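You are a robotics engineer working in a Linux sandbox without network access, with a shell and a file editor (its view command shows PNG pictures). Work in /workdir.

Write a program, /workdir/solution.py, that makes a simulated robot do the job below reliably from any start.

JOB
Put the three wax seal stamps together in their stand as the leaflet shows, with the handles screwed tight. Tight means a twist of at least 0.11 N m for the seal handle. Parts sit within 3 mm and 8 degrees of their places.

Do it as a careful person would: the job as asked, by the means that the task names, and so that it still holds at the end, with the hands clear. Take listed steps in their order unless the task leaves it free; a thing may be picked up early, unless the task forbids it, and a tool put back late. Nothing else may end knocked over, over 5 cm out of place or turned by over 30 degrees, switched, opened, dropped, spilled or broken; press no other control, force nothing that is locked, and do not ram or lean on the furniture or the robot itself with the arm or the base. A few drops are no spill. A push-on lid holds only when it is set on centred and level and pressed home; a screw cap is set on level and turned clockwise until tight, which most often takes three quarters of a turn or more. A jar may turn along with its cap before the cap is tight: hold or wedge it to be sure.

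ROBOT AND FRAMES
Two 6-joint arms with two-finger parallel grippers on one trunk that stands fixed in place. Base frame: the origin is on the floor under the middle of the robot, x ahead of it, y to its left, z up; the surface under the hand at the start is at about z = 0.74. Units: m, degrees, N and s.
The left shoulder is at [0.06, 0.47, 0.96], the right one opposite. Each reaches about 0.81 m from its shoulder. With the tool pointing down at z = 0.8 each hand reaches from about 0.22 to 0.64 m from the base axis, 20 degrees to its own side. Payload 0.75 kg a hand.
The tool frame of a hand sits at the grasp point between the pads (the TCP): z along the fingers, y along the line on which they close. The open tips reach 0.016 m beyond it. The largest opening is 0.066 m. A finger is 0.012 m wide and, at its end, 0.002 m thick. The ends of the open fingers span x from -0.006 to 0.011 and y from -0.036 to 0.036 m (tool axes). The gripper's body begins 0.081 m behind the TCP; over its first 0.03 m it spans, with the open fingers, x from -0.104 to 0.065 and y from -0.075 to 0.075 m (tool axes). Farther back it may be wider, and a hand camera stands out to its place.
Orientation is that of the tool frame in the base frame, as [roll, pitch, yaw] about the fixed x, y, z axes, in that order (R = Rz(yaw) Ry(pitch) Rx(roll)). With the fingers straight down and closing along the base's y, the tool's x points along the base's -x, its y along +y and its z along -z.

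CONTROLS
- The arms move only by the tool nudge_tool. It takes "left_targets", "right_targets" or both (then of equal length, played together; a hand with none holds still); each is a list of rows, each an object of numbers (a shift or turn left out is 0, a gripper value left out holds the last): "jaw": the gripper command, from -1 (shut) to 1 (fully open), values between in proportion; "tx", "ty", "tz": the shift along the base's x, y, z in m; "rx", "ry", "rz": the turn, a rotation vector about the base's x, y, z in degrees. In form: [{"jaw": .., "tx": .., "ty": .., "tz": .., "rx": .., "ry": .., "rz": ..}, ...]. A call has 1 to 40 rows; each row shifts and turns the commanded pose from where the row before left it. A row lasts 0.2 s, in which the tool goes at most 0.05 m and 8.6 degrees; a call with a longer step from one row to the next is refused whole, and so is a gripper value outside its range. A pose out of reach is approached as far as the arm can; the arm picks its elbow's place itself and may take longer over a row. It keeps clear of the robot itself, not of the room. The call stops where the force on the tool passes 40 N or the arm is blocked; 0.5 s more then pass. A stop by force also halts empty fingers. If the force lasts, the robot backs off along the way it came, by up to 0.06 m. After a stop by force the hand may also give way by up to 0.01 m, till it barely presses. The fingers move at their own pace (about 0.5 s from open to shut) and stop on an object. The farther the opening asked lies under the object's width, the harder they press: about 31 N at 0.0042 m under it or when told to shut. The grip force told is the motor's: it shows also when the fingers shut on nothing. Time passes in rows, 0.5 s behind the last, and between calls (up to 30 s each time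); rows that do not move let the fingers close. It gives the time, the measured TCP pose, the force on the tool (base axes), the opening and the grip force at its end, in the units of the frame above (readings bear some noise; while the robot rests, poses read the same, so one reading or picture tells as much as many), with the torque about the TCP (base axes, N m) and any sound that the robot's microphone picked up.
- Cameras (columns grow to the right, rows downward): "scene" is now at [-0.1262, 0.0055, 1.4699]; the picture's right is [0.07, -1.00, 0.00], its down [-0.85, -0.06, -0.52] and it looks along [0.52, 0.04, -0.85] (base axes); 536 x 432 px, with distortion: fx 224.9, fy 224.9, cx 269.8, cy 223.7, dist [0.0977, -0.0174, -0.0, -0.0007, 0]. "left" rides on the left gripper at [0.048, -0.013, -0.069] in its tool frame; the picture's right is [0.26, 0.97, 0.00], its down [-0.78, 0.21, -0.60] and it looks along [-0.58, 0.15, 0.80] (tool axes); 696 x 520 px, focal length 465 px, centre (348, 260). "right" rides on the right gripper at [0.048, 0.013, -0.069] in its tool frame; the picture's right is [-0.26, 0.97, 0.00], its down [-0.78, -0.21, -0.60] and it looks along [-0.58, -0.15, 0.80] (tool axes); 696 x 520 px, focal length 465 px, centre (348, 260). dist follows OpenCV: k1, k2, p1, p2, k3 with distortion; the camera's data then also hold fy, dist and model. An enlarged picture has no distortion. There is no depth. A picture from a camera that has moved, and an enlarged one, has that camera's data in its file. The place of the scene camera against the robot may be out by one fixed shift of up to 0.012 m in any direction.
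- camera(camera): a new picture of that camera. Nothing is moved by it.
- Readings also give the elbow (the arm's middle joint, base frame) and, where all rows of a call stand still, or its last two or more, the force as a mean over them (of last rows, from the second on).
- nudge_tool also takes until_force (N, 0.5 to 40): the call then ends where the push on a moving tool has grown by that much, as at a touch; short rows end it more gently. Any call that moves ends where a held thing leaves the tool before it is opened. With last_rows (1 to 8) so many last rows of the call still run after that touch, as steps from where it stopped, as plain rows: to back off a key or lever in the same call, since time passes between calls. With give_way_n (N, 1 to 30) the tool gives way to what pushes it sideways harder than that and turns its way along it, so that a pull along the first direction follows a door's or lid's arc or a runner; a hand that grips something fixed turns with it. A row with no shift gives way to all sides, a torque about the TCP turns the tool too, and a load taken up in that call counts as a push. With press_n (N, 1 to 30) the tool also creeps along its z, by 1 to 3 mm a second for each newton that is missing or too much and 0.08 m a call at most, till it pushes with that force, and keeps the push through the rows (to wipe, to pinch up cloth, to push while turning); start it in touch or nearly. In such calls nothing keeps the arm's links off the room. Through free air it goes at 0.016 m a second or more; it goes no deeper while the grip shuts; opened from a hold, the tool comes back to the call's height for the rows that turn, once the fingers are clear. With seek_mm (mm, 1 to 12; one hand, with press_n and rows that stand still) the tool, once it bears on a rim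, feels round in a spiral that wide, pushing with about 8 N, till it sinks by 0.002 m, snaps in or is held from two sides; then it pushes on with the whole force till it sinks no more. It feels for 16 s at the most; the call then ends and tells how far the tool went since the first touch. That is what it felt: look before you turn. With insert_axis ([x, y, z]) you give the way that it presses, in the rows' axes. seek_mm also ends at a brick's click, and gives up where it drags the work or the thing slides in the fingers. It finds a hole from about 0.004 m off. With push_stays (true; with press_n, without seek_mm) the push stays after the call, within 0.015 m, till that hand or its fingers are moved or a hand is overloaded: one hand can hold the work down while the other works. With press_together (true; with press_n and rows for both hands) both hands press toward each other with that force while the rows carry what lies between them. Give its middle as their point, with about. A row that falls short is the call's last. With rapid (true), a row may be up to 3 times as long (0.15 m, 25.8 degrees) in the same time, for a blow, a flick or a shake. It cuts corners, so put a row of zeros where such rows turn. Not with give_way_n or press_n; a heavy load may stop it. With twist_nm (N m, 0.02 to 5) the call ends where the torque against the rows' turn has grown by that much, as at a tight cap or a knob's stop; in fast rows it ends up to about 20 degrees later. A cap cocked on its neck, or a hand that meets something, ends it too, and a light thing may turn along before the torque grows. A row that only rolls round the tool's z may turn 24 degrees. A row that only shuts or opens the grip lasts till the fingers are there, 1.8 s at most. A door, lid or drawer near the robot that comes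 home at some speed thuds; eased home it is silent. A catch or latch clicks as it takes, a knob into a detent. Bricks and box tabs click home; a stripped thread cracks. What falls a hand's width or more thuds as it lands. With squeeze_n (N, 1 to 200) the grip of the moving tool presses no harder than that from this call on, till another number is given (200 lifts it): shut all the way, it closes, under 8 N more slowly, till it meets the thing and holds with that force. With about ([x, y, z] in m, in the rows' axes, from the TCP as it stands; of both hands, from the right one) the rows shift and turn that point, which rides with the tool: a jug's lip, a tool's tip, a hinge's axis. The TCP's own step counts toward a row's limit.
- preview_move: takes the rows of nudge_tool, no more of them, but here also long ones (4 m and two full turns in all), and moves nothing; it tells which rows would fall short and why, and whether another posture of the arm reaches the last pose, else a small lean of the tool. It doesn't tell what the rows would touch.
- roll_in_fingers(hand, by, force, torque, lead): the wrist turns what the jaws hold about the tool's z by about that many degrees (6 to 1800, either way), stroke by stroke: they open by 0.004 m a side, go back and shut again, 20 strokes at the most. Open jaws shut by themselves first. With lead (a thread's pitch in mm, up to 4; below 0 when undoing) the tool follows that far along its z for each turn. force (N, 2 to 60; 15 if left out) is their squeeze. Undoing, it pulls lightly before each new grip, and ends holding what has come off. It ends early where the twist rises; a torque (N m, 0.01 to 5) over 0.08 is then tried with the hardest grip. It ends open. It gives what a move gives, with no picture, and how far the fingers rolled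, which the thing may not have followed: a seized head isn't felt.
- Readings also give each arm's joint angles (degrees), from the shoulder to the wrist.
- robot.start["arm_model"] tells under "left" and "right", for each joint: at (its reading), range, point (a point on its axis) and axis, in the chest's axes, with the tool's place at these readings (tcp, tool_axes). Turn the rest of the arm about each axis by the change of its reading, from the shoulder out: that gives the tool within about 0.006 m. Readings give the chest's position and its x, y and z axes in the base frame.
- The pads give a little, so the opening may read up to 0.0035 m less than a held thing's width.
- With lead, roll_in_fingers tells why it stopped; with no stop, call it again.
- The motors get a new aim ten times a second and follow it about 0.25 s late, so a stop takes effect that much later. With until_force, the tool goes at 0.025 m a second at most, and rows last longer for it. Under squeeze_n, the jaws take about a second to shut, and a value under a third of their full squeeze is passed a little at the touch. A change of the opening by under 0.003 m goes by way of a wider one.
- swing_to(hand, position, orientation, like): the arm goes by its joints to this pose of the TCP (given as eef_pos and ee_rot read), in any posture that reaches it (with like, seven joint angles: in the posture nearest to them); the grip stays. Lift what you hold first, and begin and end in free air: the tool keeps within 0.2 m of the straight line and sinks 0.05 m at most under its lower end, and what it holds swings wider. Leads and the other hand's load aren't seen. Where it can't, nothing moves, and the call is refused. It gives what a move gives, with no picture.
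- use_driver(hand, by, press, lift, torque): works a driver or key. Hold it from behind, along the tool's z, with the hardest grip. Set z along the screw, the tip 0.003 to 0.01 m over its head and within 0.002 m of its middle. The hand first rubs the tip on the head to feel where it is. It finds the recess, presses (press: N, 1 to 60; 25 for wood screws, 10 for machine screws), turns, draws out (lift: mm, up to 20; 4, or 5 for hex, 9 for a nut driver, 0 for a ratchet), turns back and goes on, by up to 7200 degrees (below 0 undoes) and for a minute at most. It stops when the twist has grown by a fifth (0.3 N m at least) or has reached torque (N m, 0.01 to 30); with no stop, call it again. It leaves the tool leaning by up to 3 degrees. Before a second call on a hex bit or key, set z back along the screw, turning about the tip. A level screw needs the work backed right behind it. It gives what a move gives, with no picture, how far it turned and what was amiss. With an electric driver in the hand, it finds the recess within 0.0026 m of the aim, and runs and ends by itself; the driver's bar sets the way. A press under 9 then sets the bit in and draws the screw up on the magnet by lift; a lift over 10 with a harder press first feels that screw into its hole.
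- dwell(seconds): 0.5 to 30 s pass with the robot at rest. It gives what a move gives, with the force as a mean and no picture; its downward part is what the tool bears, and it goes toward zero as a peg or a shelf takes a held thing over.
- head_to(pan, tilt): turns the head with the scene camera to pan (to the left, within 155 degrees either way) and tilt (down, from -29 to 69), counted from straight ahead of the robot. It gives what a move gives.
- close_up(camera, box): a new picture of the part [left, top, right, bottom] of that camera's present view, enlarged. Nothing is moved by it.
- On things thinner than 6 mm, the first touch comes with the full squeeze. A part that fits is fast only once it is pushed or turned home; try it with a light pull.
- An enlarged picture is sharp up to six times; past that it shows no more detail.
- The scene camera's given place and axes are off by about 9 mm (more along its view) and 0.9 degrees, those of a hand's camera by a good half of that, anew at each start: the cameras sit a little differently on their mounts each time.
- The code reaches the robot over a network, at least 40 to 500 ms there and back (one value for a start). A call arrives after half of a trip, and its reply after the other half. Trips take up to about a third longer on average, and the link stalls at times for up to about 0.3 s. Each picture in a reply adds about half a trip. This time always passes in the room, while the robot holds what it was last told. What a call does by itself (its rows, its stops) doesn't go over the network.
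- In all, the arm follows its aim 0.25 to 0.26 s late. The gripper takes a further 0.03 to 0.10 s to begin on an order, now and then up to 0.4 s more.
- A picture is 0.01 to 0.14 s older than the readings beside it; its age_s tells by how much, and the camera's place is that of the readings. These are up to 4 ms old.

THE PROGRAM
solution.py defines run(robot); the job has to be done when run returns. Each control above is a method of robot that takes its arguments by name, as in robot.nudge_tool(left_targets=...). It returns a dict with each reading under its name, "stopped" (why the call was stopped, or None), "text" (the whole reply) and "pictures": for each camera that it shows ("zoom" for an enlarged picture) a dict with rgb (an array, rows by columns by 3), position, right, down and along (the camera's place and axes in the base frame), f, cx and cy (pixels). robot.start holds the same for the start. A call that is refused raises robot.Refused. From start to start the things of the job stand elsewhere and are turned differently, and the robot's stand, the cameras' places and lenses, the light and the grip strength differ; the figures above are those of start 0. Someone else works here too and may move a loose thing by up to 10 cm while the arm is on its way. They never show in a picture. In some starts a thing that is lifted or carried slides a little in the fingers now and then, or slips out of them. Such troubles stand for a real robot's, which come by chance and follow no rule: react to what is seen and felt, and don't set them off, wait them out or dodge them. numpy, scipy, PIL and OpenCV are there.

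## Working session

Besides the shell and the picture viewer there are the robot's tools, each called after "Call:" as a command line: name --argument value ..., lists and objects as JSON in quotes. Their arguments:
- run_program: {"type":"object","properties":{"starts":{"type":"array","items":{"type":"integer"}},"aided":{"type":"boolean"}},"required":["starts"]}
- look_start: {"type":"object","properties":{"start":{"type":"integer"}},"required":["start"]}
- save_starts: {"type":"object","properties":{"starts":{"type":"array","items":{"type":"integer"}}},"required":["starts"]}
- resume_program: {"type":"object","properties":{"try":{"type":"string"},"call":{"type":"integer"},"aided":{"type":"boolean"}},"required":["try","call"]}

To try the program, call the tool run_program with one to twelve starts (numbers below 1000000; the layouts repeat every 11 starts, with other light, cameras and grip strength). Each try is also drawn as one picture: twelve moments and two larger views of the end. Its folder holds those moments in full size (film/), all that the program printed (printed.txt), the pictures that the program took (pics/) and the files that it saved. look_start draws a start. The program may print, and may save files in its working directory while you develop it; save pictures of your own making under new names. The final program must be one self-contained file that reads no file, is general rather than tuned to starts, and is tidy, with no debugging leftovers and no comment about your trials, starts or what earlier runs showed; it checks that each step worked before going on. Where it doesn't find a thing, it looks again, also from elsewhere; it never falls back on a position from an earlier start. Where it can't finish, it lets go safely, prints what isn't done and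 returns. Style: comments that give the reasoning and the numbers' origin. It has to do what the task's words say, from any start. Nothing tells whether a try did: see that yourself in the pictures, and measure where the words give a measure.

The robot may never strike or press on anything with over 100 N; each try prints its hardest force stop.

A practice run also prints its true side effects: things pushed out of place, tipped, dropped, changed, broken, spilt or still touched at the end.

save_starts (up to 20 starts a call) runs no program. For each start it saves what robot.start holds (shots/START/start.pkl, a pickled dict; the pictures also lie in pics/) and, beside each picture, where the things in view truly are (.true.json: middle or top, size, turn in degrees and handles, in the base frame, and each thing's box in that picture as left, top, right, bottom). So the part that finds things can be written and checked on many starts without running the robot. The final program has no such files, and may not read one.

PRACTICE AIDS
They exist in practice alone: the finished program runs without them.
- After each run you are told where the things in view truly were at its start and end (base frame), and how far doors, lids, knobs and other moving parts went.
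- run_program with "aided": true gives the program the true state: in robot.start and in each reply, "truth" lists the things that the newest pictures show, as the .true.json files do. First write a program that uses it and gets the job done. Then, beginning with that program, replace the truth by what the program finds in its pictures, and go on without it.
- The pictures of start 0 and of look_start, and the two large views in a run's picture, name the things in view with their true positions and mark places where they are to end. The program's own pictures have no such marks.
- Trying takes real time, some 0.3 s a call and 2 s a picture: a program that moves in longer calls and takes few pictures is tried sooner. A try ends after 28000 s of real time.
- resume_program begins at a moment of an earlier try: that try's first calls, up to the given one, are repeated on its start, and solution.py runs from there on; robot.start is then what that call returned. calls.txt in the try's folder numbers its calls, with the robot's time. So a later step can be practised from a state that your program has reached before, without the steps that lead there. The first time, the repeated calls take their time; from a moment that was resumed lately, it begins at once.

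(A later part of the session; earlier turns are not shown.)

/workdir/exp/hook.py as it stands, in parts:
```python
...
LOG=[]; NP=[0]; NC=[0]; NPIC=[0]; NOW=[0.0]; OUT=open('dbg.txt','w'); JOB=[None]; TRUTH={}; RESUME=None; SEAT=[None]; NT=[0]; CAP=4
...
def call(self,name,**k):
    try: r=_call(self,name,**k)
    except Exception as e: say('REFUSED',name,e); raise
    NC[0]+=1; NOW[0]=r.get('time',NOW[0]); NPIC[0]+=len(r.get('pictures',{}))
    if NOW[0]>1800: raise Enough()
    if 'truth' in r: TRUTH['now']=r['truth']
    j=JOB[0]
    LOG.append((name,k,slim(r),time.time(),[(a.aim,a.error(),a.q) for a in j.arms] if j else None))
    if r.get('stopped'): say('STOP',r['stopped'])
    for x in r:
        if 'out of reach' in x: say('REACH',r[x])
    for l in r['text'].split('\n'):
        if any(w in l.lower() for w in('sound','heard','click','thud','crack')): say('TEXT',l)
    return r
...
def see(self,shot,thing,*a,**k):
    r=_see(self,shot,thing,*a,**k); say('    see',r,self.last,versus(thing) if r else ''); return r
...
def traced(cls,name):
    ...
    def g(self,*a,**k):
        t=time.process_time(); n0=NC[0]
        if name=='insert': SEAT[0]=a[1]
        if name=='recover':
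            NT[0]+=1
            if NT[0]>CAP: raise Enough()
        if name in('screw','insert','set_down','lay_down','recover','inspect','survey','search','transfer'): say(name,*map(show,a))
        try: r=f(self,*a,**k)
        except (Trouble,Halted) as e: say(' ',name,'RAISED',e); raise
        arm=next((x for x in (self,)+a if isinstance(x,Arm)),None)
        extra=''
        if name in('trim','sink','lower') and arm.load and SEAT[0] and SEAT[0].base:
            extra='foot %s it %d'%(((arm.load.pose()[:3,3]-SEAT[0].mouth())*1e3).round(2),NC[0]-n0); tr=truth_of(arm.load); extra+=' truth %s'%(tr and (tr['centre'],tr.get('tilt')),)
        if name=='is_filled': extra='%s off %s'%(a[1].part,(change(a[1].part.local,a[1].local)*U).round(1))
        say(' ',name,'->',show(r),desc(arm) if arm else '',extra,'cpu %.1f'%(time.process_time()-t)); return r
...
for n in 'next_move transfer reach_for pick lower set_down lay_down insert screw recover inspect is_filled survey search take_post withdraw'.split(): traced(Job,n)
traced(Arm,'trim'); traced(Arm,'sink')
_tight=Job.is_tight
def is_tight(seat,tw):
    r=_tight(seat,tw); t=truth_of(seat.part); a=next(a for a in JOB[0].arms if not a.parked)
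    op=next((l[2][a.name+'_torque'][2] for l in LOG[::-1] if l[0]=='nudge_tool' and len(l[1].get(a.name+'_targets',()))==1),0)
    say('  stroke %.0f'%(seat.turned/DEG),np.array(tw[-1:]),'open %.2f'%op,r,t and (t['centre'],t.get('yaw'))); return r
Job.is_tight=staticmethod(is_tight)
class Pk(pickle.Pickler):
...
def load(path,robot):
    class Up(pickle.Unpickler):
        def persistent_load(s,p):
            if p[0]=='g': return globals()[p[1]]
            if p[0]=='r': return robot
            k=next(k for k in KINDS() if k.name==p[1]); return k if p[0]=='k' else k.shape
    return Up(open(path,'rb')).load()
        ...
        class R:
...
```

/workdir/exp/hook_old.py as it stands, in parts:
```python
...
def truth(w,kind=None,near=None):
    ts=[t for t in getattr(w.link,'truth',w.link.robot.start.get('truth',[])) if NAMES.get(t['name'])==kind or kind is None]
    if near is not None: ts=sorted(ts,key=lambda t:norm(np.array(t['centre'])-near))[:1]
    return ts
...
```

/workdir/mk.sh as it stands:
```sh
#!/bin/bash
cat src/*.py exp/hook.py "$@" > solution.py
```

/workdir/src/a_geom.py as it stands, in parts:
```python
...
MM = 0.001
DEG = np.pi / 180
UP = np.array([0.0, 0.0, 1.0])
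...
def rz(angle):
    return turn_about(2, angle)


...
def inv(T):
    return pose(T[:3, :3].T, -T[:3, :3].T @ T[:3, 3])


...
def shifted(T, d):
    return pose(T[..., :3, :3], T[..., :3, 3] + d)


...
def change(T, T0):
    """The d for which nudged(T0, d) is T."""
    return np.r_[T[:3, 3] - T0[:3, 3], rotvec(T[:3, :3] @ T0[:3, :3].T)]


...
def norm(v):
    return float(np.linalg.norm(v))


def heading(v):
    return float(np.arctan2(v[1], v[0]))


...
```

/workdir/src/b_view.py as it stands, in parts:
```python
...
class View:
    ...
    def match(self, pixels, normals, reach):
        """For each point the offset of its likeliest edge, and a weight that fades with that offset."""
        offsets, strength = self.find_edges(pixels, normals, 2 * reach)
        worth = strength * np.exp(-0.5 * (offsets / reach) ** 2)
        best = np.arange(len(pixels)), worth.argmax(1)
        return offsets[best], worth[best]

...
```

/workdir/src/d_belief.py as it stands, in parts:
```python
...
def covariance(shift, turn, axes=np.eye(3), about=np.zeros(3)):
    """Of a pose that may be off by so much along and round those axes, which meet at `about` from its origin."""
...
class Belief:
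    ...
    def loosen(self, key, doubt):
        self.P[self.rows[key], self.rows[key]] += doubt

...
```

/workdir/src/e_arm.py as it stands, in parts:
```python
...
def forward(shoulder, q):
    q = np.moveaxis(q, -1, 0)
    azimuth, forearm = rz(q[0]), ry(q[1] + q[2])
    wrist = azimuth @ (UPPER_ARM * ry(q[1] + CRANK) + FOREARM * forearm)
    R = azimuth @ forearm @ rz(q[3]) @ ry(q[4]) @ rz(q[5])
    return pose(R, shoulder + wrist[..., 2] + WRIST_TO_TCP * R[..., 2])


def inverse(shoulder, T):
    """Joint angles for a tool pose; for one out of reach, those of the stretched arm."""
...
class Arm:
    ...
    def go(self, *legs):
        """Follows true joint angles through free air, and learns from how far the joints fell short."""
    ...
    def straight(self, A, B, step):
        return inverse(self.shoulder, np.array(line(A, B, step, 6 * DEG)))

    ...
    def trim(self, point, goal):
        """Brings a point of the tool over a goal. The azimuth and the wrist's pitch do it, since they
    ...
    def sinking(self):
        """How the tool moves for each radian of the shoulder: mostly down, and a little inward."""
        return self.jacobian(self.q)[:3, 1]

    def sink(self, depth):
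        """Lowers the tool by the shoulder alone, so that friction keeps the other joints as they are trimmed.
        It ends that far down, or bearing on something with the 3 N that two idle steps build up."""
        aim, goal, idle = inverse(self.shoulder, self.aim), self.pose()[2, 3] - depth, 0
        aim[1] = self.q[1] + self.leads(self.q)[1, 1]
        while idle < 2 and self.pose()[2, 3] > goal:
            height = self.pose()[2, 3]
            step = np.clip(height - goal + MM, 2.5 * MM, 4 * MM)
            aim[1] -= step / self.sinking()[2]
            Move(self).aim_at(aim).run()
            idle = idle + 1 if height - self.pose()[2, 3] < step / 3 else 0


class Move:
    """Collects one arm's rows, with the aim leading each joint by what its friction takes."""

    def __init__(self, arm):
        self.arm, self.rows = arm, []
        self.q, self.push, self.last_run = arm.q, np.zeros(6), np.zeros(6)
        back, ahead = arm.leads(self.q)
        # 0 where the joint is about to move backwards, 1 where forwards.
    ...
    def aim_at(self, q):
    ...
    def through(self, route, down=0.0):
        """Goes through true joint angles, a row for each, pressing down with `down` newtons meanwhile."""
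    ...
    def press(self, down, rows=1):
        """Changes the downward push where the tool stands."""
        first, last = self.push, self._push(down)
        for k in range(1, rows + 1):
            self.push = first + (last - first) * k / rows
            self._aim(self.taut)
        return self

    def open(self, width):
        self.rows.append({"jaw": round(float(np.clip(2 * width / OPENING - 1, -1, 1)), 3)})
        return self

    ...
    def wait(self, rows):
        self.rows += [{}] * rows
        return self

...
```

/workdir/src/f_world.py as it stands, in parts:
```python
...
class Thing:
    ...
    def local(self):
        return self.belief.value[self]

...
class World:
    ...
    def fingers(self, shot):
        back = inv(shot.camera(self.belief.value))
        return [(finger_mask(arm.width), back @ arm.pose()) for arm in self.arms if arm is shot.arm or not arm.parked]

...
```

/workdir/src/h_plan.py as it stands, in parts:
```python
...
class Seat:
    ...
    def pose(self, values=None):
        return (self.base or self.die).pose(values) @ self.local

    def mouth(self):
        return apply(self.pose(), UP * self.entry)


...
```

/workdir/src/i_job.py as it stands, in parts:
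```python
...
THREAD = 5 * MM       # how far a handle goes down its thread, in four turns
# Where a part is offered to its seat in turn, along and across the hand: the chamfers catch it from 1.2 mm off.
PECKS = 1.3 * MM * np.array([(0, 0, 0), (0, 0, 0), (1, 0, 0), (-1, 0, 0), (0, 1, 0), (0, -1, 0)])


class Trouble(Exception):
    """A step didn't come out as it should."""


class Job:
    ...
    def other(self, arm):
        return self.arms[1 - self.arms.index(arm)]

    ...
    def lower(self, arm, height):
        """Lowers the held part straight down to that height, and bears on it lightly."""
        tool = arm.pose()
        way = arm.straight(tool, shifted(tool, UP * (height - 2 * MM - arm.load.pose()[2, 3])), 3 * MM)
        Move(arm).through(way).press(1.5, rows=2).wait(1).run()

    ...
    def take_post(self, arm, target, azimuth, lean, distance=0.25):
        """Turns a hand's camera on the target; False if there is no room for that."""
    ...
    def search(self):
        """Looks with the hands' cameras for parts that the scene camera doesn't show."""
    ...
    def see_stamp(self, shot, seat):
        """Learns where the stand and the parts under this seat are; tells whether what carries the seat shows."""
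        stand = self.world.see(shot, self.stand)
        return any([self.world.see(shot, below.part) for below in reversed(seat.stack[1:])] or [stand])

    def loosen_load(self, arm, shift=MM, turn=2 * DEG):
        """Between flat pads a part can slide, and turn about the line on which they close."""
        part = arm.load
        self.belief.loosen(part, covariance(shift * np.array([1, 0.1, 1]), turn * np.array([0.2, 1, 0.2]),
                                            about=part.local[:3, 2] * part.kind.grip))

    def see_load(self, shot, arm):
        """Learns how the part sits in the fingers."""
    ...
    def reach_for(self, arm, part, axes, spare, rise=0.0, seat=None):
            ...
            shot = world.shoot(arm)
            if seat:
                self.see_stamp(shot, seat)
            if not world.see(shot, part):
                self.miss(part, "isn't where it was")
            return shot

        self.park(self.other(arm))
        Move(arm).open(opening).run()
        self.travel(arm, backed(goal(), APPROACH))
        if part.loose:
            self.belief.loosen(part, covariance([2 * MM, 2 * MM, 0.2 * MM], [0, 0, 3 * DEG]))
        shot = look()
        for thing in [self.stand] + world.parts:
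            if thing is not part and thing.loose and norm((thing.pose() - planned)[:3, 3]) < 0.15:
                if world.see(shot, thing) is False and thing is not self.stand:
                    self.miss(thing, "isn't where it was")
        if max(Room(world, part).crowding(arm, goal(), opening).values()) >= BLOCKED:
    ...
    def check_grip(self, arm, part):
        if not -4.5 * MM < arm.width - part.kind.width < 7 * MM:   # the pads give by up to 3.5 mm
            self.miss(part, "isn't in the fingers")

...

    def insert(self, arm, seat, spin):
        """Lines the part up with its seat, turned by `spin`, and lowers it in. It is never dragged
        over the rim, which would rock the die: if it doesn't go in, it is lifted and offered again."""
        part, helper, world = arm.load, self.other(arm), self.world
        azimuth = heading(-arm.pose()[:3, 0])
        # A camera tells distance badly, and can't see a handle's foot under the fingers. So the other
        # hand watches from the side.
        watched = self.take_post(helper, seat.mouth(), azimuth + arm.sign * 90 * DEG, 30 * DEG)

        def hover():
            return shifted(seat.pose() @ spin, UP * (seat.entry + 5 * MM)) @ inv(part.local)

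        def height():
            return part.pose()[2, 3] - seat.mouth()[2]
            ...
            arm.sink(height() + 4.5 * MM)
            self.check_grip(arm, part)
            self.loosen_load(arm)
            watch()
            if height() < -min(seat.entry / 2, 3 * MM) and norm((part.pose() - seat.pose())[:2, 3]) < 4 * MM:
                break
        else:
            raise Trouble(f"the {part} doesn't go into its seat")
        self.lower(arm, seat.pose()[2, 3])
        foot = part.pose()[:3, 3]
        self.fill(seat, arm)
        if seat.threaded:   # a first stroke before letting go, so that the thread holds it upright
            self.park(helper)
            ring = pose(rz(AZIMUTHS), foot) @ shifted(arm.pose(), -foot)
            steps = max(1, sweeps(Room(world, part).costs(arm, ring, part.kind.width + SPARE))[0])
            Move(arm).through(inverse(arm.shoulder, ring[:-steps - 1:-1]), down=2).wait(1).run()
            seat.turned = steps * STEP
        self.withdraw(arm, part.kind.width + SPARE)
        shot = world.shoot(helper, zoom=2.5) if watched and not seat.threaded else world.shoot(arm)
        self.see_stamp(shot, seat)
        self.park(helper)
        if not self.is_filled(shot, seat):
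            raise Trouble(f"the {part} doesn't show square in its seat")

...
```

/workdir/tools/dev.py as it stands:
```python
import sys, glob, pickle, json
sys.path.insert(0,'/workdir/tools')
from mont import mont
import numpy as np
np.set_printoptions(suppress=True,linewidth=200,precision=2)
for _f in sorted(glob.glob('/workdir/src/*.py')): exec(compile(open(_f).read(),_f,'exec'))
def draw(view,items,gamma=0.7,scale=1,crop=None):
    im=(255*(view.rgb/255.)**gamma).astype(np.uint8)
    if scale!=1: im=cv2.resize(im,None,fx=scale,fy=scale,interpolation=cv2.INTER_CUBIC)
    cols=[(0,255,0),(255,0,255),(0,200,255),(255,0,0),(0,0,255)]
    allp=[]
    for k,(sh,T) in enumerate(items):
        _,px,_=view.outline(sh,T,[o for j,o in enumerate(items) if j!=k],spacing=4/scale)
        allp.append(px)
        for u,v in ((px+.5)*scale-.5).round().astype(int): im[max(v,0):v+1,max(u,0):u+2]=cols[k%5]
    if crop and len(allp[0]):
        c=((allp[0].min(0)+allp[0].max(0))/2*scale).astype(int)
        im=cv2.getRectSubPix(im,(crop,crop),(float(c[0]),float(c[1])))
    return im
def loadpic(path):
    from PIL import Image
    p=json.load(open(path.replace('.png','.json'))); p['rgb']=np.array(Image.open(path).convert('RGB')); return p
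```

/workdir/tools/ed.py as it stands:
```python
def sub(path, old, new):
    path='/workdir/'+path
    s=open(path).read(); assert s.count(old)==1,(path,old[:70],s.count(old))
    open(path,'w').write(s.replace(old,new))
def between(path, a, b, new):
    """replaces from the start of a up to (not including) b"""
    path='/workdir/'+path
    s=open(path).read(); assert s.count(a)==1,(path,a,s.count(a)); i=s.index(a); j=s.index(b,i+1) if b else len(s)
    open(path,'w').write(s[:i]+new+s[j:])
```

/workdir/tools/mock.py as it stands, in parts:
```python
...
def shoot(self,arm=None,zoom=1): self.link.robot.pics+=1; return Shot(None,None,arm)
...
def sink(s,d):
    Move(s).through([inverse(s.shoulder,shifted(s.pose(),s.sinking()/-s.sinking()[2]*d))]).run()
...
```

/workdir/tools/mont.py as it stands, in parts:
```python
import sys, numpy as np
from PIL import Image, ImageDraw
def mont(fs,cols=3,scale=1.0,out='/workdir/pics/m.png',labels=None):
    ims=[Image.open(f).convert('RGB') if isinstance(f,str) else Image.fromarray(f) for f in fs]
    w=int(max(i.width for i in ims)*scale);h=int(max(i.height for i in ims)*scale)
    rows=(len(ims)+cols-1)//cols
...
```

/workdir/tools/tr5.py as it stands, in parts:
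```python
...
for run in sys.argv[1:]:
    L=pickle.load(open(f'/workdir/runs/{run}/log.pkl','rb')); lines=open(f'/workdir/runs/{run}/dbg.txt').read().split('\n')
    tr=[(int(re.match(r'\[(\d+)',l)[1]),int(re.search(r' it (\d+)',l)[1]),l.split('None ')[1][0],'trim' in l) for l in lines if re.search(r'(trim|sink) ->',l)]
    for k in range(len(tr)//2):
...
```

```bash
cd /workdir && cat > tools/tr6.py <<'E'
import sys,re,pickle; sys.path.insert(0,'/workdir/tools')
from dev import *
# which predicts the landing better: the reading after trimming or the aim?
rows=[]
def jac(sh,q):
    T=forward(sh,q); J=np.array([change(forward(sh,q+d),T) for d in 1e-5*np.eye(6)]).T/1e-5
    return J[:3]+np.cross(J[3:].T,np.array([0,0,-.04])).T
for run in sys.argv[1:]:
    L=pickle.load(open(f'/workdir/runs/{run}/log.pkl','rb')); lines=open(f'/workdir/runs/{run}/dbg.txt').read().split('\n')
    tr=[(int(re.match(r'\[(\d+)',l)[1]),int(re.search(r' it (\d+)',l)[1]),l.split('None ')[1][0],float(re.search(r'foot \[(.*?)\]',l)[1].split()[2])) for l in lines if re.search(r'(trim|sink) ->',l)]
    for k in range(len(tr)//2):
        (n,it,a,h),(m,_,_,_)=tr[2*k],tr[2*k+1]; i='lr'.index(a); sh=np.array([.06,.47*(1-2*i),.96])
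        q0=L[n-1][4][i][2]; a0=inverse(sh,L[n-1][4][i][0]); J=jac(sh,q0)*1e3; R=rz(-q0[0])[:2]
        # lateral after removing the height by the shoulder
        P=lambda dq:R@((J@dq)-J[:,1]*(J@dq)[2]/J[2,1])
        lead=a0-q0-np.array([0,0,-.4,0,-.06,0])*DEG; lead[1]=0
        past=[inverse(sh,L[c][4][i][0])-L[c][4][i][2] for c in range(n-it,n)]
        lead2=a0-q0-np.mean(past,0); lead2[1]=0
        for c in range(n,m):
            d=L[c][4][i][2]-q0
            if h+(J@d)[2]>0.3: rows.append(np.r_[P(d),P(lead),P(lead2),c-n])
rows=np.array(rows); print(len(rows))
for ax,nm in enumerate(('radial','tang')):
    y=rows[:,ax]; print(nm,'mean %.2f rms %.2f'%(y.mean(),np.sqrt((y**2).mean())))
    for o in (2,4):
        A=np.c_[rows[:,o+ax],np.ones(len(y))]; c=np.linalg.lstsq(A,y,rcond=None)[0]; print('  ',o,c.round(2),'res %.2f'%(y-A@c).std())
E
python3 tools/tr6.py 024_start1 024_start2 024_start3 024_start9
```

```text
55
radial mean 0.17 rms 0.64
   2 [0.29 0.16] res 0.60
   4 [0.79 0.16] res 0.57
tang mean 0.07 rms 0.54
   2 [ 0.26 -0.02] res 0.41
   4 [0.31 0.13] res 0.47
```

```bash
cd /workdir && for s in 1 2 9 3; do echo == $s; grep -E "stroke|\] screw|TEXT" runs/024_start$s/dbg.txt | sed -E 's/ +/ /g' | awk '/screw/{printf "\n%s\n", $0; next} /TEXT/{print; next} {gsub(/[\[\](),]/,""); printf "%s:%s/%s/%s ", $4,$5,$7,substr($11,3)}' ; echo; done | cut -c1-900
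```

```text
== 1

[311 549s] screw seat teal handle
90:open/False/20.0 195:0.22/0.20/839 300:0.22/0.07/839 405:0.19/0.12/839 510:0.21/0.14/838 615:0.25/-0.02/838 720:0.18/0.20/837 825:0.19/0.17/837 930:0.24/-0.10/837 1035:0.2/0.08/836 1140:0.2/0.16/836 1245:0.22/0.12/836 1350:0.21/-0.01/835 1455:0.26/0.06/835 1560:0.37/-0.01/835 1665:0.39/-0.16/835 1770:0.36/0.07/835 
[422 831s] screw seat red handle
90:open/False/4.0 210:0.16/0.15/839 330:0.16/0.04/839 450:0.21/-0.12/838 570:0.18/0.15/838 690:0.19/0.13/838 810:0.17/0.08/837 930:0.2/0.05/837 1050:0.01/0.15/836 1170:0.19/0.12/836 1290:0.17/0.07/835 1410:0.19/0.12/835 1530:0.34/0.17/835 1650:0.31/0.18/835 1770:0.28/0.18/835 1890:0.32/-0.07/835 2010:0.41/0.17/835 2130:0.38/0.18/835 
[522 1103s] screw seat yellow handle
90:open/False/0 202:0.27/0.10/839 315:0.29/-0.09/839 427:0.23/0.14/838 540:0.2/0.17/838 652:0.32/0.17/838 765:0.34/0.23/837 878:0.29/0.23/837 990:0.3/0.14/836 1102:0.28/-0.02/836 1215:0.28/-0.06/836 1328:0.22/0.10/835 1440:0.29/0.23/835 1552:0.44/0.11/835 1665:0.47/0.14/835 1778:0.47/0.19/835 
== 2

[355 583s] screw seat teal handle
75:open/False/6.0 165:0.15/0.15/839 255:0.21/0.20/839 345:0.21/0.21/839 435:0.2/0.17/838 525:0.19/0.09/838 615:0.18/0.17/838 705:0.16/0.20/837 795:0.18/0.14/837 885:0.16/0.13/837 975:0.17/0.13/837 1065:0.17/0.06/836 1155:0.19/-0.15/836 1245:0.2/0.17/836 1335:0.15/0.20/835 1425:0.17/0.18/835 1515:0.39/-0.12/835 1605:0.33/0.03/835 1695:0.32/-0.13/835 
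[470 872s] screw seat red handle
90:open/False/1.0 210:0.2/-0.09/839 330:0.2/-0.04/839 450:0.23/0.17/838 570:0.22/0.18/838 690:0.2/0.14/838 810:0.15/-0.02/837 930:0.17/0.08/837 1050:0.19/-0.07/836 1170:0.18/-0.11/836 1290:0.18/0.08/835 1410:0.21/-0.08/835 1530:0.31/0.08/835 1650:0.4/0.20/835 1770:0.37/0.08/835 1890:0.38/0.18/835 
[642 1224s] screw seat yellow handle
90:open/False/.0 202:0.31/0.18/839 315:0.34/0.24/839 427:0.3/0.25/838 540:0.29/0.24/838 652:0.28/0.20/838 765:0.27/0.22/837 878:0.28/0.15/837 990:0.27/0.20/836 1102:0.3/0.21/836 1215:0.19/0.05/836 1328:0.28/0.22/835 1440:0.4/0.23/835 1552:0.39/0.13/835 1665:0.38/0.05/835 1778:0.38/0.24/835 1890:0.33/0.23/835 2002:0.38/0.27/835 2115:0.37/0.29/835 2228:0.28/-0.12/835 
== 9

[273 484s] screw seat teal handle
82:open/False/.0 188:0.23/0.06/839 292:0.27/0.03/839 397:0.27/-0.01/839 502:0.32/0.06/838 608:0.3/0.04/838 712:0.14/0.06/837 817:0.27/0.02/837 922:0.32/0.01/837 1027:0.22/0.06/836 1132:0.31/0.08/836 1237:0.25/0.05/836 1342:0.25/0.02/835 1447:0.32/0.04/835 1552:0.54/0.06/835 1657:0.55/0.06/835 1762:0.54/0.04/835 
[361 710s] screw seat red handle
90:open/False/4.0 210:0.23/-0.08/839 330:0.2/-0.11/839 450:0.22/-0.08/838 570:0.2/-0.06/838 690:0.21/-0.08/838 810:0.24/-0.08/837 930:0.24/-0.06/837 1050:0.22/-0.04/836 1170:0.19/-0.11/836 1290:0.21/-0.09/835 1410:0.21/-0.06/835 1530:0.4/-0.09/835 1650:0.45/-0.04/835 1770:0.45/-0.08/835 
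[452 949s] screw seat yellow handle
90:open/False/24.0 188:0.25/0.23/839 285:0.31/0.22/839 382:0.24/0.08/839 480:0.17/-0.23/838 578:0.28/0.06/838 675:0.26/0.03/838 772:0.2/0.17/837 870:0.23/0.19/837 967:0.2/-0.22/837 1065:0.26/0.17/836 1162:0.11/0.12/836 1260:0.23/0.11/836 1357:0.27/0.25/835 1455:0.38/0.10/835 1552:0.37/0.08/835 1650:0.41/0.10/835 
== 3

[369 723s] screw seat teal handle
7:open/False/10.0 82:0.17/-0.16/84 157:0.2/-0.18/839 232:0.17/-0.19/839 308:0.21/-0.21/839 382:0.18/-0.17/839 458:0.19/0.18/838 532:0.18/0.16/838 608:0.17/0.15/838 683:0.2/0.14/838 758:0.19/-0.18/837 833:0.19/0.14/837 908:0.15/-0.21/837 982:0.2/-0.16/837 1058:0.17/-0.23/836 1132:0.19/0.19/836 1208:0.19/-0.17/836 1282:0.22/0.17/835 1358:0.17/0.18/835 1433:0.15/-0.20/835 1508:0.38/-0.18/835 1583:0.35/-0.18/835 1658:0.31/-0.22/835 
[513 1104s] screw seat red handle
68:open/False/3.0 150:0.23/0.16/839 232:0.22/0.08/839 315:0.24/0.10/839 398:0.25/0.14/839 480:0.22/0.09/838 562:0.29/0.08/838 645:0.18/0.15/838 727:0.23/0.15/837 810:0.2/0.12/837 892:0.22/0.16/837 975:0.21/0.14/837 1057:0.21/0.12/836 1140:0.19/0.11/836 1222:0.24/0.13/836 1305:0.24/0.18/835 1388:0.25/0.16/835 1470:0.51/0.16/835 1553:0.45/0.14/835 1635:0.48/0.06/835 
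[614 1395s] screw seat yellow handle
90:open/False/3.0 188:0.16/-0.06/839 285:0.24/0.11/839 382:0.2/-0.07/839 480:0.22/-0.01/838 578:0.16/-0.09/838 675:0.2/-0.06/838 772:0.18/-0.05/837 870:0.2/-0.06/837 967:0.19/-0.04/837 1065:0.2/-0.07/836 1162:0.16/-0.10/836 1260:0.22/-0.05/836 1357:0.17/-0.02/835 1455:0.37/-0.05/835 1552:0.31/-0.06/835 1650:0.26/-0.10/835 1747:0.32/-0.04/835 1845:0.38/-0.06/835 1942:0.34/-0.06/835 
```

```bash
cd /workdir && cp -r src src_024 && cat > /tmp/e1.py <<'E'
import sys; sys.path.insert(0,'/workdir/tools')
from ed import *
sub('src/i_job.py','''# Where a part is offered to its seat in turn, along and across the hand: the chamfers catch it from 1.2 mm off.
PECKS = 1.3 * MM * np.array([(0, 0, 0), (0, 0, 0), (1, 0, 0), (-1, 0, 0), (0, 1, 0), (0, -1, 0)])


class Trouble(Exception):
    """A step didn't come out as it should."""
''','''# The arm lands within about 0.6 mm of its aim, and the chamfers catch a part from 1.2 mm off, so a part may
# have to be offered to its seat more than once. For each offer, from which side the other hand watches:
WATCH_FROM = np.repeat([90, 125, 55], [4, 5, 5]) * DEG


class Trouble(Exception):
    """A step didn't come out as it should."""


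def likeliest(misses):
    """How far a seat most likely lies off where it shows, given where a part has met its rim.
    The cameras place it within about 1 mm, and each miss halves the chance of the places that near."""
    places = np.array(list(itertools.product(np.arange(-12, 13) / 4 * MM, repeat=2)))
    seen, *tried = (np.exp(-0.5 * np.sum((places - point) ** 2, 1) / MM ** 2) for point in [0, *misses])
    return np.r_[places[np.argmax(seen * np.prod([1 - near / 2 for near in tried], 0))], 0]
''')
between('src/i_job.py','''        azimuth = heading(-arm.pose()[:3, 0])
''','''        def hover():''','''        azimuth, watched, misses = heading(-arm.pose()[:3, 0]), None, []

''')
E
cat tools/ed.py
```

```text
def sub(path, old, new):
    path='/workdir/'+path
    s=open(path).read(); assert s.count(old)==1,(path,old[:70],s.count(old))
    open(path,'w').write(s.replace(old,new))
def between(path, a, b, new):
    """replaces from the start of a up to (not including) b"""
    path='/workdir/'+path
    s=open(path).read(); assert s.count(a)==1,(path,a,s.count(a)); i=s.index(a); j=s.index(b,i+1) if b else len(s)
    open(path,'w').write(s[:i]+new+s[j:])
```

```bash
cd /workdir && cat > /tmp/e1.py <<'E'
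import sys; sys.path.insert(0,'/workdir/tools')
from ed import *
sub('src/i_job.py','''# Where a part is offered to its seat in turn, along and across the hand: the chamfers catch it from 1.2 mm off.
PECKS = 1.3 * MM * np.array([(0, 0, 0), (0, 0, 0), (1, 0, 0), (-1, 0, 0), (0, 1, 0), (0, -1, 0)])


class Trouble(Exception):
    """A step didn't come out as it should."""
''','''# The arm lands some 0.8 mm off its aim and the chamfers catch a part from 1.2 mm off, so a part may have to be
# offered to its seat several times. Now and then the watching hand moves on: by offer, its angle to the other.
OFFERS, WATCH_FROM = 14, {0: 90 * DEG, 4: 125 * DEG, 9: 55 * DEG}


class Trouble(Exception):
    """A step didn't come out as it should."""


def likeliest(misses):
    """How far a seat most likely lies off where it shows, given where a part has met its rim.
    The cameras place it within about 1 mm, and each miss halves the chance of the places that near."""
    places = np.array(list(itertools.product(np.arange(-12, 13) / 4 * MM, repeat=2)))
    seen, *tried = (np.exp(-0.5 * np.sum((places - point) ** 2, 1) / MM ** 2) for point in [0, *misses])
    return np.r_[places[np.argmax(seen * np.prod([1 - near / 2 for near in tried], 0))], 0]
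''')
between('src/i_job.py','''    def insert(self, arm, seat, spin):''','''        self.lower(arm, seat.pose()[2, 3])''','''    def enter(self, arm, seat, spin):
        """Lines the held part up with its seat, turned by `spin`, and lowers it into the mouth. It is never
        dragged over the rim, which would rock the die: if it doesn't go in, it is lifted and offered again.
        A camera tells distance badly, and can't see a handle's foot under the fingers. So the other
        hand watches from the side."""
        part, helper, world = arm.load, self.other(arm), self.world
        azimuth, misses = heading(-arm.pose()[:3, 0]), []
        depth = 1.5 * MM if seat.threaded else 3.7 * MM   # half way from where it may catch to where it is in

        def hover():
            return shifted(seat.pose() @ spin, UP * (seat.entry + 5 * MM)) @ inv(part.local)

        def height():
            return part.pose()[2, 3] - seat.mouth()[2]

        def watch():
            if helper.parked:
                return False
            shot = world.shoot(helper, zoom=2.5)
            seen = self.see_stamp(shot, seat)
            world.see(shot, part)
            return seen

        for offer in range(OFFERS):
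            arm.go(arm.straight(arm.pose(), hover(), 4 * MM))
            if offer in WATCH_FROM:
                self.take_post(helper, seat.mouth(), azimuth + arm.sign * WATCH_FROM[offer], 30 * DEG)
            if seat.below:   # a die has play in its pocket
                self.belief.loosen(seat.base, covariance([0.3 * MM, 0.3 * MM, 0], [0, 0, DEG]))
            shot = world.shoot(arm)
            self.see_load(shot, arm)
            if not any([self.see_stamp(shot, seat), watch()]):
                raise Trouble(f"the seat of the {part} doesn't show")
            if norm(change(hover(), arm.pose())[3:]) > 1.5 * DEG or height() < 2 * MM:
                arm.go(arm.straight(arm.pose(), hover(), 4 * MM))
            drift = arm.sinking() / -arm.sinking()[2] * (height() + MM)
            arm.trim(part.local[:3, 3], seat.mouth() + likeliest(misses) - drift)
            arm.sink(height() + 5.5 * MM)
            misses.append((part.pose() - seat.pose())[:2, 3])
            if part.kind.period and height() > -5 * MM:
                arm.jiggle()
            self.check_grip(arm, part)
            self.loosen_load(arm)
            watch()
            if height() < -depth and norm((part.pose() - seat.pose())[:2, 3]) < 4 * MM:
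                return
        raise Trouble(f"the {part} doesn't go into its seat")

    def insert(self, arm, seat, spin):
        part, helper, world = arm.load, self.other(arm), self.world
        self.enter(arm, seat, spin)
''')
sub('src/i_job.py','''        shot = world.shoot(helper, zoom=2.5) if watched and not seat.threaded else world.shoot(arm)''','''        shot = world.shoot(arm) if helper.parked else world.shoot(helper, zoom=2.5)''')
sub('src/i_job.py','''            Move(arm).open(opening).run()
            Move(arm).press(0).through(arc[-2::-1]).wait(1).run()''','''            Move(arm).open(opening).press(0).through(arc[-2::-1]).wait(1).run()''')
sub('src/e_arm.py','''            idle = idle + 1 if height - self.pose()[2, 3] < step / 3 else 0
''','''            idle = idle + 1 if height - self.pose()[2, 3] < step / 3 else 0

    def jiggle(self):
        """Goes on bearing down, which works a part down a lead-in, while the tool rolls to and fro by
        4 degrees and the azimuth and the wrist's pitch push it about with some 2 N."""
        aim, move = inverse(self.shoulder, self.aim) + [0, 0.4 * DEG, 0, 0, 0, 0], Move(self)
        for phase in np.arange(1, 19) * np.pi / 9:
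            move.aim_at(aim + DEG * np.array([0.5, 0, 0, 0, 0.6, 4]) * np.sin(phase * np.array([2, 0, 0, 0, 1, 3])))
        move.wait(1).run()
''')
sub('exp/hook.py',"NOW[0]>1800","NOW[0]>2600")
sub('exp/hook.py',"if name in('trim','sink','lower')","if name in('trim','sink','lower','jiggle')")
sub('exp/hook.py',"traced(Arm,'trim'); traced(Arm,'sink')","traced(Arm,'trim'); traced(Arm,'sink'); traced(Arm,'jiggle')")
sub('exp/hook.py',"""    op=next((l[2][a.name+'_torque'][2] for l in LOG[::-1] if l[0]=='nudge_tool' and len(l[1].get(a.name+'_targets',()))==1),0)
""","")
sub('exp/hook.py',"'open %.2f'%op,","")
E
python3 /tmp/e1.py && cat tools/mock.py | head -80
```

```text
import sys,time,traceback; sys.path.insert(0,'/workdir/tools')
import dev
from dev import *
VERB=int(__import__('os').environ.get('V',0))
class Mock:
    class Refused(Exception): pass
    def __init__(s,start,poses,seed=0,moves=0,slips=0):
        s.start=dict(start); s.T=dict(enumerate(poses)); s.rng=np.random.default_rng(seed); s.t=0; s.pics=0; s.log=[]; s.moves=moves; s.slips=slips; s.hits=set()
def setq(arm,q):
    T=forward(arm.shoulder,q); r=arm.link.reading
    r[arm.name+'_eef_pos']=T[:3,3]; r[arm.name+'_ee_rot']=Rotation.from_matrix(T[:3,:3]).as_euler('xyz',degrees=True)
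def things(w): return [w.stand,w.board,w.leaflet]+w.parts
def tp(m,i):
    T=m.T[i]
    return T[0].pose()@T[1] if isinstance(T,tuple) else T
def note(m,*a):
    m.log.append(' '.join(map(str,a)))
def desc(arm,axes=None):
    T=arm.pose(); q=arm.q/DEG; az=heading(np.cross(T[:3,1],UP)*-1 if 0 else -np.cross(UP,T[:3,1]))
    lean=np.arctan2(T[:3,2]@[np.cos(az),np.sin(az),0],-T[2,2])
    return '%s az%.0f l%.0f b%.0f'%(arm.name[0],az/DEG,lean/DEG,q[2]-CRANK/DEG)
_aim=Move._aim
def aim(self,taut):
    n=len(self.rows); _aim(self,taut)
    self.rows[-1]['q']=self.q.copy()
Move._aim=aim
def settle(m,w,kind,T):
    st=m.T[0]; c=apply(T,kind.middle)
    if lean_of(T)<(10 if 'handle' in kind.name else 40)*DEG: R=rot(np.cross(T[:3,2],UP))@T[:3,:3]
    elif lean_of(T)>75*DEG: R=T[:3,:3]
    else: R=rz(heading(T[:3,2]))@kind.rests[-1][0][:3,:3]
    l=apply(inv(st),T[:3,3])
    if abs(l[0])<.002 and min(abs(l[1]-y) for y in(-.06,0,.06))<.002:
        return pose(R,np.r_[T[:3,3][:2],st[2,3]+POCKET_FLOOR+(0 if kind.period else BOSS if kind is COLLAR else STUD-.003)])
    b=apply(inv(m.T[1]),c); z=.749 if abs(b[0])<.1 and abs(b[1])<.265 else .74
    return shifted(kind.resting(R),np.r_[c[:2],z])
def run_(self,**o):
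    arm=self.arm; m=arm.link.robot; w=m.w; th=things(w); m.t+=.7
    for r in self.rows:
        m.t+=.2
        held=[i for i,T in m.T.items() if isinstance(T,tuple) and T[0] is arm]
        if 'q' in r:
            q=r['q']; assert np.isfinite(q).all()
            if q[2]-CRANK<20*DEG or q[4]<8*DEG or q[4]>125*DEG or abs(q[3])>170*DEG or abs(q[5])>172*DEG: m.hits.add('LIMIT %s'%(q/DEG).round(-1))
            setq(arm,q)
            room=Room.__new__(Room); room.table=.74
            room.obstacles={'%s%d'%(th[i],i):(th[i].kind.solids,T) for i,T in m.T.items() if not isinstance(T,tuple)}
            room.add_hand([a for a in w.arms if a is not arm][0])
            b=hand_balls(arm,arm.width+(.004 if arm.width<.03 and arm.load is None else 0))
            for o_,sh in room.leeway(arm.pose()[None],b).items():
                if sh.min()<=0 and not(arm.width<.028 and not held and 'handle' in str(o_)): m.hits.add('HIT %s by %s in %s'%(getattr(o_,'name',o_),arm.name,[f.name for f in traceback.extract_stack()[-6:-2]]))
            if held and m.slips and arm.pose()[2,3]>.83 and m.rng.random()<.01 and 'handle' not in str(th[held[0]]):
                i=held[0]; m.slips-=1; T=tp(m,i); T=pose(rz(m.rng.random()*6.3)@th[i].kind.rests[m.rng.choice([0,-1])][0][:3,:3],T[:3,3]+m.rng.normal(size=3)*.02)
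                m.T[i]=settle(m,w,th[i].kind,T); note(m,'SLIP',th[i],m.T[i][:3,3].round(3),int(lean_of(m.T[i])/DEG)); arm.link.reading[arm.name+'_gripper_width']=0.; arm.synced=False
                raise Halted('left the tool')
        if 'jaw' in r:
            wd=(r['jaw']+1)/2*OPENING; m.t+=.6
            if wd==0:
                for i in range(3,12):
                    if not isinstance(m.T[i],tuple) and norm(apply(m.T[i],UP*th[i].kind.grip)-apply(arm.pose(),PAD))<.007:
                        wd=th[i].kind.width-.001
                        if not any(s.part is th[i] for s in m.job.seats):
                            note(m,'pick',th[i],m.T[i][:2,3].round(2),'t%d'%(lean_of(m.T[i])/DEG),desc(arm)); m.T[i]=(arm,inv(arm.pose())@m.T[i])
            else:
                for i in held:
                    T=tp(m,i); m.T[i]=settle(m,w,th[i].kind,T); m.log[-1]+=' -> %s t%d %s'%(m.T[i][:2,3].round(2),lean_of(T)/DEG,desc(arm))
            arm.link.reading[arm.name+'_gripper_width']=wd
Move.run=run_
def swing(self,T): setq(self,inverse(self.shoulder,T)); self.aim=T; self.synced=True
Arm.swing=swing
Link.call=lambda s,n,**k:None
def shoot(self,arm=None,zoom=1): self.link.robot.pics+=1; return Shot(None,None,arm)
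World.shoot=shoot; World.overlook=lambda s,p:shoot(s); World.find_mount=lambda s,a:True
def see(self,shot,thing,least=0,tries=0):
    m=self.link.robot; th=things(self); i=th.index(thing)
    if thing.kind.width and thing.loose and m.moves and shot.arm is not None and norm(shot.arm.pose()[:3,3]-m.T[i][:3,3])<.07 and m.rng.random()<.1:
        for _ in range(50):
            d=m.rng.uniform(.04,.1)*unit(np.r_[m.rng.normal(size=2),0]); T=shifted(m.T[i],d); p=T[:3,3]
            if all(norm((p-m.T[j][:3,3])[:2])>.04 for j in range(3,12) if j!=i and not isinstance(m.T[j],tuple)) and beyond(self.stand,p)>.03 and abs(beyond(self.board,p))>.018 and min(norm((p-a.shoulder)[:2]) for a in self.arms)<.7 and p[0]>.25 and p[0]<self.leaflet.pose()[0,3]-.04:
                m.T[i]=settle(m,self,thing.kind,T); m.moves-=1; note(m,'MOVED',thing,p.round(2)); break
```

```bash
cd /workdir && sed -n 80,140p tools/mock.py | cut -c1-260
```

```text
                m.T[i]=settle(m,self,thing.kind,T); m.moves-=1; note(m,'MOVED',thing,p.round(2)); break
    T=tp(m,i)
    if norm((T-thing.pose())[:3,3])>.015: return False
    base=thing.base.pose() if thing.base is not None else pose(p=UP*self.table)
    if thing.kind.width and not thing.kind.period and thing.base is not None:   # spin can't be seen
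        L=thing.pose(); T=pose(rot(np.cross(L[:3,2],T[:3,2]))@L[:3,:3],T[:3,3])
    self.belief.value[thing]=inv(base)@T; return True
World.see=see
class FS:
    def __init__(s,w,shot): s.w=w; s.shot=shot
    def take_stock(s): pass
    def large(s,t,xs): t.put(None,shifted(s.w.link.robot.T[things(s.w).index(t)],-UP*.74),np.eye(6)*1e-6)
    def parts(s):
        for t in s.w.parts:
            if not t.found:
                m=s.w.link.robot; i=things(s.w).index(t); T=m.T[i]
                if t.kind is COLLAR and lean_of(T)>.5 and T[:3,2]@(T[:3,3]-m.T[1][:3,3])<0: m.T[i]=T@pose(ry(np.pi),UP*COLLAR_LENGTH)
                s.large(t,0)
dev.Search=FS
def tight(seat,tw):
    if seat.turned>1700*DEG:
        m=seat.stand.belief.m; i=things(m.w).index(seat.part); m.T[i][2,3]=m.T[0][2,3]+POCKET_FLOOR+.034
        note(m,'   screw',seat.part,len(tw),'strokes',desc([a for a in m.w.arms if not a.parked][0])); return True
Job.is_tight=staticmethod(tight)
Arm.trim=lambda s,p,g:Move(s).through([inverse(s.shoulder,shifted(s.pose(),(g-apply(s.pose(),p))*[1,1,0]))]).run()
def sink(s,d):
    Move(s).through([inverse(s.shoulder,shifted(s.pose(),s.sinking()/-s.sinking()[2]*d))]).run()
Arm.sink=sink
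def lower(self,arm,h,_l=Job.lower):
    _l(self,arm,h); setq(arm,inverse(arm.shoulder,shifted(arm.pose(),UP*.002))); return 0
Job.lower=lower
_nm=Job.next_move
def nm(self,seat):
    p=_nm(self,seat); note(self.world.link.robot,'[%.1f]'%p.choose(aside=not p.direct)); return p
Job.next_move=nm
_post=Job.take_post
def post_(self,*a):
    r=_post(self,*a)
    if not r: note(self.world.link.robot,'NOPOST')
    return r
Job.take_post=post_
def play(s,seed=0,moves=0,slips=0,edit=None):
    start,poses=pickle.load(open(f'/workdir/tools/lay{s}.pkl','rb'))
    if edit: poses=edit(poses)
    m=Mock(start,poses,seed,moves,slips); job=Job(m); m.w=job.world; job.belief.m=m; m.job=job; t=time.time()
    dev.print=lambda *a:note(m,*a)
    try: job.begin(); job.assemble(); job.review(); job.clear_hands()
    except Exception: note(m,traceback.format_exc())
    undone=[x.kind.name for x in job.seats if not x.done]
    n=sum(l.startswith('pick') for l in m.log)
    print('L%d seed %d'%(s%11,seed),'UNDONE %s'%undone if undone else 'ok','picks',n,'sim %.0f pics %d cpu %.0f'%(m.t,m.pics,time.time()-t),sorted(m.hits)[:4],flush=True)
    if VERB or undone: print('\n'.join('    '+l for l in m.log).replace(']\n    pick','] pick'))
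if __name__=='__main__':
    for s in map(int,sys.argv[1:]): play(s)
```

```bash
cd /workdir && sed -i 's/^Arm.sink=sink$/Arm.sink=sink; Arm.jiggle=lambda s:None/' tools/mock.py && python3 tools/mock.py 22 26 30 32 && ./mk.sh && python3 -c "import ast;ast.parse(open('solution.py').read())"
```

```text
L0 seed 0 ok picks 11 sim 972 pics 97 cpu 19 []
L4 seed 0 ok picks 11 sim 982 pics 97 cpu 21 []
L8 seed 0 ok picks 11 sim 1015 pics 101 cpu 31 []
L10 seed 0 ok picks 13 sim 1027 pics 105 cpu 32 []
```

Call:
run_program --starts '[0,4,8,10]' --aided true

```text
start 0: the program ran to its end; ended at 1213 s after 492 calls; force stops 0; side effects: none; picture: runs/025_start0/film.png
truly, at the start (base frame, m): square seal die middle [0.457, -0.084, 0.77], turned -126.0 degrees; seal collar middle [0.597, -0.006, 0.755], turned 13.0 degrees; hexagonal seal die middle [0.267, 0.261, 0.761], turned 69.0 degrees; seal collar middle [0.351, 0.055, 0.746], turned -98.0 degrees; oblong seal die middle [0.505, 0.195, 0.77], turned 31.0 degrees; seal collar middle [0.481, -0.233, 0.755], turned -68.0 degrees; seal handle middle [0.526, -0.244, 0.785], turned -120.0 degrees; seal handle middle [0.578, 0.224, 0.785], turned 124.0 degrees; seal handle middle [0.307, -0.098, 0.776], turned -71.0 degrees; seal stand middle [0.54, 0.02, 0.76], turned -90.0 degrees; seal project board middle [0.515, 0.02, 0.748], turned -90.0 degrees
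truly, at the end (base frame, m): square seal die middle [0.541, 0.08, 0.786], turned -93.0 degrees; hexagonal seal die middle [0.54, 0.02, 0.786], turned 145.0 degrees; seal collar middle [0.541, 0.081, 0.792], turned -80.0 degrees; oblong seal die middle [0.54, -0.04, 0.786], turned 88.0 degrees; seal handle middle [0.541, 0.08, 0.835], turned -50.0 degrees; seal handle middle [0.54, 0.02, 0.835], turned 137.0 degrees; seal handle middle [0.54, -0.04, 0.835], turned -126.0 degrees
All three stamps stand assembled and tight.
sim 1209 s, 492 calls, 120 pictures, cpu 97

start 4: the program ran to its end; ended at 1127 s after 488 calls; force stops 0; side effects: none; picture: runs/025_start4/film.png
truly, at the start (base frame, m): square seal die middle [0.476, 0.341, 0.761], turned -168.0 degrees; seal collar middle [0.438, 0.26, 0.755], turned 54.0 degrees; hexagonal seal die middle [0.631, -0.16, 0.765], turned -112.0 degrees; seal collar middle [0.508, -0.132, 0.755], turned 17.0 degrees; oblong seal die middle [0.59, 0.185, 0.77], turned 74.0 degrees; seal collar middle [0.383, 0.066, 0.746], turned -170.0 degrees; seal handle middle [0.535, -0.281, 0.754], turned -3.0 degrees; seal handle middle [0.354, 0.202, 0.776], turned 101.0 degrees; seal handle middle [0.305, -0.149, 0.776], turned -104.0 degrees; seal project board middle [0.515, 0.02, 0.748], turned -90.0 degrees; seal stand middle [0.54, 0.02, 0.76], turned -90.0 degrees
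truly, at the end (base frame, m): square seal die middle [0.54, 0.08, 0.786], turned 177.0 degrees; hexagonal seal die middle [0.54, 0.02, 0.786], turned 25.0 degrees; oblong seal die middle [0.539, -0.039, 0.786], turned 88.0 degrees; seal handle middle [0.54, 0.08, 0.835], turned -38.0 degrees; seal handle middle [0.54, 0.02, 0.835], turned 28.0 degrees; seal handle middle [0.539, -0.039, 0.835], turned -165.0 degrees
All three stamps stand assembled and tight.
sim 1125 s, 488 calls, 120 pictures, cpu 96

start 8: the program ran to its end; ended at 1146 s after 549 calls; force stops 0; side effects: none; picture: runs/025_start8/film.png
truly, at the start (base frame, m): square seal die middle [0.408, 0.143, 0.761], turned 114.0 degrees; seal collar middle [0.537, -0.104, 0.755], turned -111.0 degrees; hexagonal seal die middle [0.416, -0.178, 0.761], turned 40.0 degrees; seal collar middle [0.58, 0.378, 0.746], turned -174.0 degrees; oblong seal die middle [0.605, 0.33, 0.761], turned -121.0 degrees; seal collar middle [0.682, 0.12, 0.748], turned -91.0 degrees; seal handle middle [0.504, -0.048, 0.785], turned -34.0 degrees; seal handle middle [0.424, 0.01, 0.776], turned 61.0 degrees; seal handle middle [0.552, -0.174, 0.785], turned 72.0 degrees; seal project board middle [0.565, 0.02, 0.748], turned -90.0 degrees; seal stand middle [0.59, 0.02, 0.76], turned -90.0 degrees
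truly, at the end (base frame, m): oblong seal die middle [0.589, -0.041, 0.786], turned -92.0 degrees; seal handle middle [0.59, 0.079, 0.835], turned -25.0 degrees; seal handle middle [0.59, 0.019, 0.835], turned 117.0 degrees; seal handle middle [0.589, -0.041, 0.835], turned 53.0 degrees
All three stamps stand assembled and tight.
sim 1146 s, 549 calls, 125 pictures, cpu 102

start 10: the program ran to its end; ended at 1144 s after 522 calls; force stops 0; side effects: none; picture: runs/025_start10/film.png
truly, at the start (base frame, m): square seal die middle [0.381, -0.197, 0.761], turned 126.0 degrees; seal collar middle [0.399, 0.076, 0.748], turned 87.0 degrees; hexagonal seal die middle [0.606, -0.084, 0.77], turned 104.0 degrees; seal collar middle [0.595, 0.153, 0.755], turned -110.0 degrees; oblong seal die middle [0.416, 0.236, 0.761], turned -100.0 degrees; seal collar middle [0.542, -0.225, 0.755], turned -77.0 degrees; seal handle middle [0.572, -0.281, 0.785], turned 169.0 degrees; seal handle middle [0.521, 0.176, 0.785], turned -109.0 degrees; seal handle middle [0.353, -0.278, 0.776], turned 11.0 degrees; seal project board middle [0.515, -0.08, 0.748], turned -90.0 degrees; seal stand middle [0.54, -0.08, 0.76], turned -90.0 degrees
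truly, at the end (base frame, m): square seal die middle [0.54, -0.019, 0.786], turned 177.0 degrees; seal collar middle [0.54, -0.079, 0.792], turned 56.0 degrees; hexagonal seal die middle [0.54, -0.079, 0.786], turned 85.0 degrees; seal collar middle [0.54, -0.139, 0.792], turned 119.0 degrees; oblong seal die middle [0.54, -0.139, 0.786], turned -92.0 degrees; seal handle middle [0.54, -0.019, 0.835], turned 177.0 degrees; seal handle middle [0.54, -0.079, 0.835], turned -174.0 degrees; seal handle middle [0.54, -0.139, 0.835], turned -17.0 degrees
All three stamps stand assembled and tight.
sim 1143 s, 522 calls, 128 pictures, cpu 101
```

```bash
cd /workdir && cat > tools/pk.sh <<'E'
#!/bin/bash
# insertion summary per run
for r in "$@"; do echo "== $r"; grep -E "^\[[0-9]+ [0-9]+s\] (insert|  trim|  sink|  jiggle)" runs/$r/dbg.txt | sed -E 's/ cpu.*//; s/ +/ /g; s/ truth.*//; s/-> None.*foot//; s/\[ /[/g; s/ \]/]/g; s/ it [0-9]+//' | awk '/insert/{printf "\n%s %s %s %s:", $1,$4,$6,$7; next} /sink/{sub(/.*sink/,""); printf " |%s", $0; next} /jiggle/{sub(/.*jiggle/,""); printf " J%s", $0}' ; echo; done
E
chmod +x tools/pk.sh; tools/pk.sh 025_start{0,4,8,10}; grep -hE "RAISED|STOP|REACH|REFUSED|TEXT" runs/025_start*/dbg.txt | head
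```

```text
== 025_start0

[43 left square die: |  [-1.41 1.29 -5.62]
[92 left oblong die: |  [-1.49 1.11 -6.48]
[121 left hexagonal die: |  [-0.75 0.13 -6.55]
[153 left collar .: |  [-0.09 0.69 -5.9]
[178 right collar .: |  [-2.41 -1.35 -7.49]
[205 right collar .: |  [-0.26 -0.6 -5.65]
[236 left teal handle: |  [0.72 -0.42 -2.99]
[327 left red handle: |  [-1.36 -0.11 -3.28]
[401 right yellow handle: |  [-1.51 0.22 0.61] |  [-0.08 -0.03 -2.58]
== 025_start4

[41 left square die: |  [-0.44 0.21 -2.12] J  [0.04 0.31 -7.12]
[69 left oblong die: |  [-0.5 0.65 -5.55]
[115 left hexagonal die: |  [-0.31 0.22 -1.73] J  [-0.08 0.41 -6.66]
[145 left collar .: |  [-0.73 0.37 -6.5]
[172 right collar .: |  [-1.81 -0.94 -8.69]
[201 right collar .: |  [-0.64 1.26 -0.42] |  [-0.62 -0.83 -6.44]
[243 left teal handle: |  [0.47 1.17 -3.38]
[341 left red handle: |  [-0.17 -0.93 -3.02]
[415 right yellow handle: |  [-0.69 -0.48 -2.27]
== 025_start8

[56 left square die: |  [-0.38 1.17 -5.55]
[84 left oblong die: |  [-0.23 1.11 -2.83] J  [-0.19 0.67 -7.96]
[118 right hexagonal die: |  [-0.82 -0.95 -6.88]
[149 left collar .: |  [-1.36 1.01 -5.35]
[182 right collar .: |  [-1.66 -1.24 -5.69]
[225 left collar .: |  [-1.17 -1.3 -0.48] |  [-0.3 -0.35 0.14] |  [-0.35 3.14 -6.48]
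[283 left teal handle: |  [1.14 1.42 -3.05]
[376 left red handle: |  [-0.81 0.42 -2.93]
[454 right yellow handle: |  [-0.82 1.49 -0.18] |  [-0.08 -0.02 -2.85]
== 025_start10

[42 right square die: |  [-0.48 -1.1 -2.75] J  [-0.16 -0.2 -7.67]
[85 right oblong die: |  [-0.86 -0.7 -5.64]
[115 right hexagonal die: |  [-1.06 -0.76 -6.24]
[140 right collar .: |  [-2.26 -2.22 -7.6]
[186 right collar .: |  [-0.52 -1.85 -8.15]
[234 right collar .: |  [-0.89 -0.76 -6.37]
[276 right teal handle: |  [0.13 0.44 -3.53]
[366 right red handle: |  [0.35 0.47 -2.91]
[451 right yellow handle: |  [0.54 0.82 -2.94]
```

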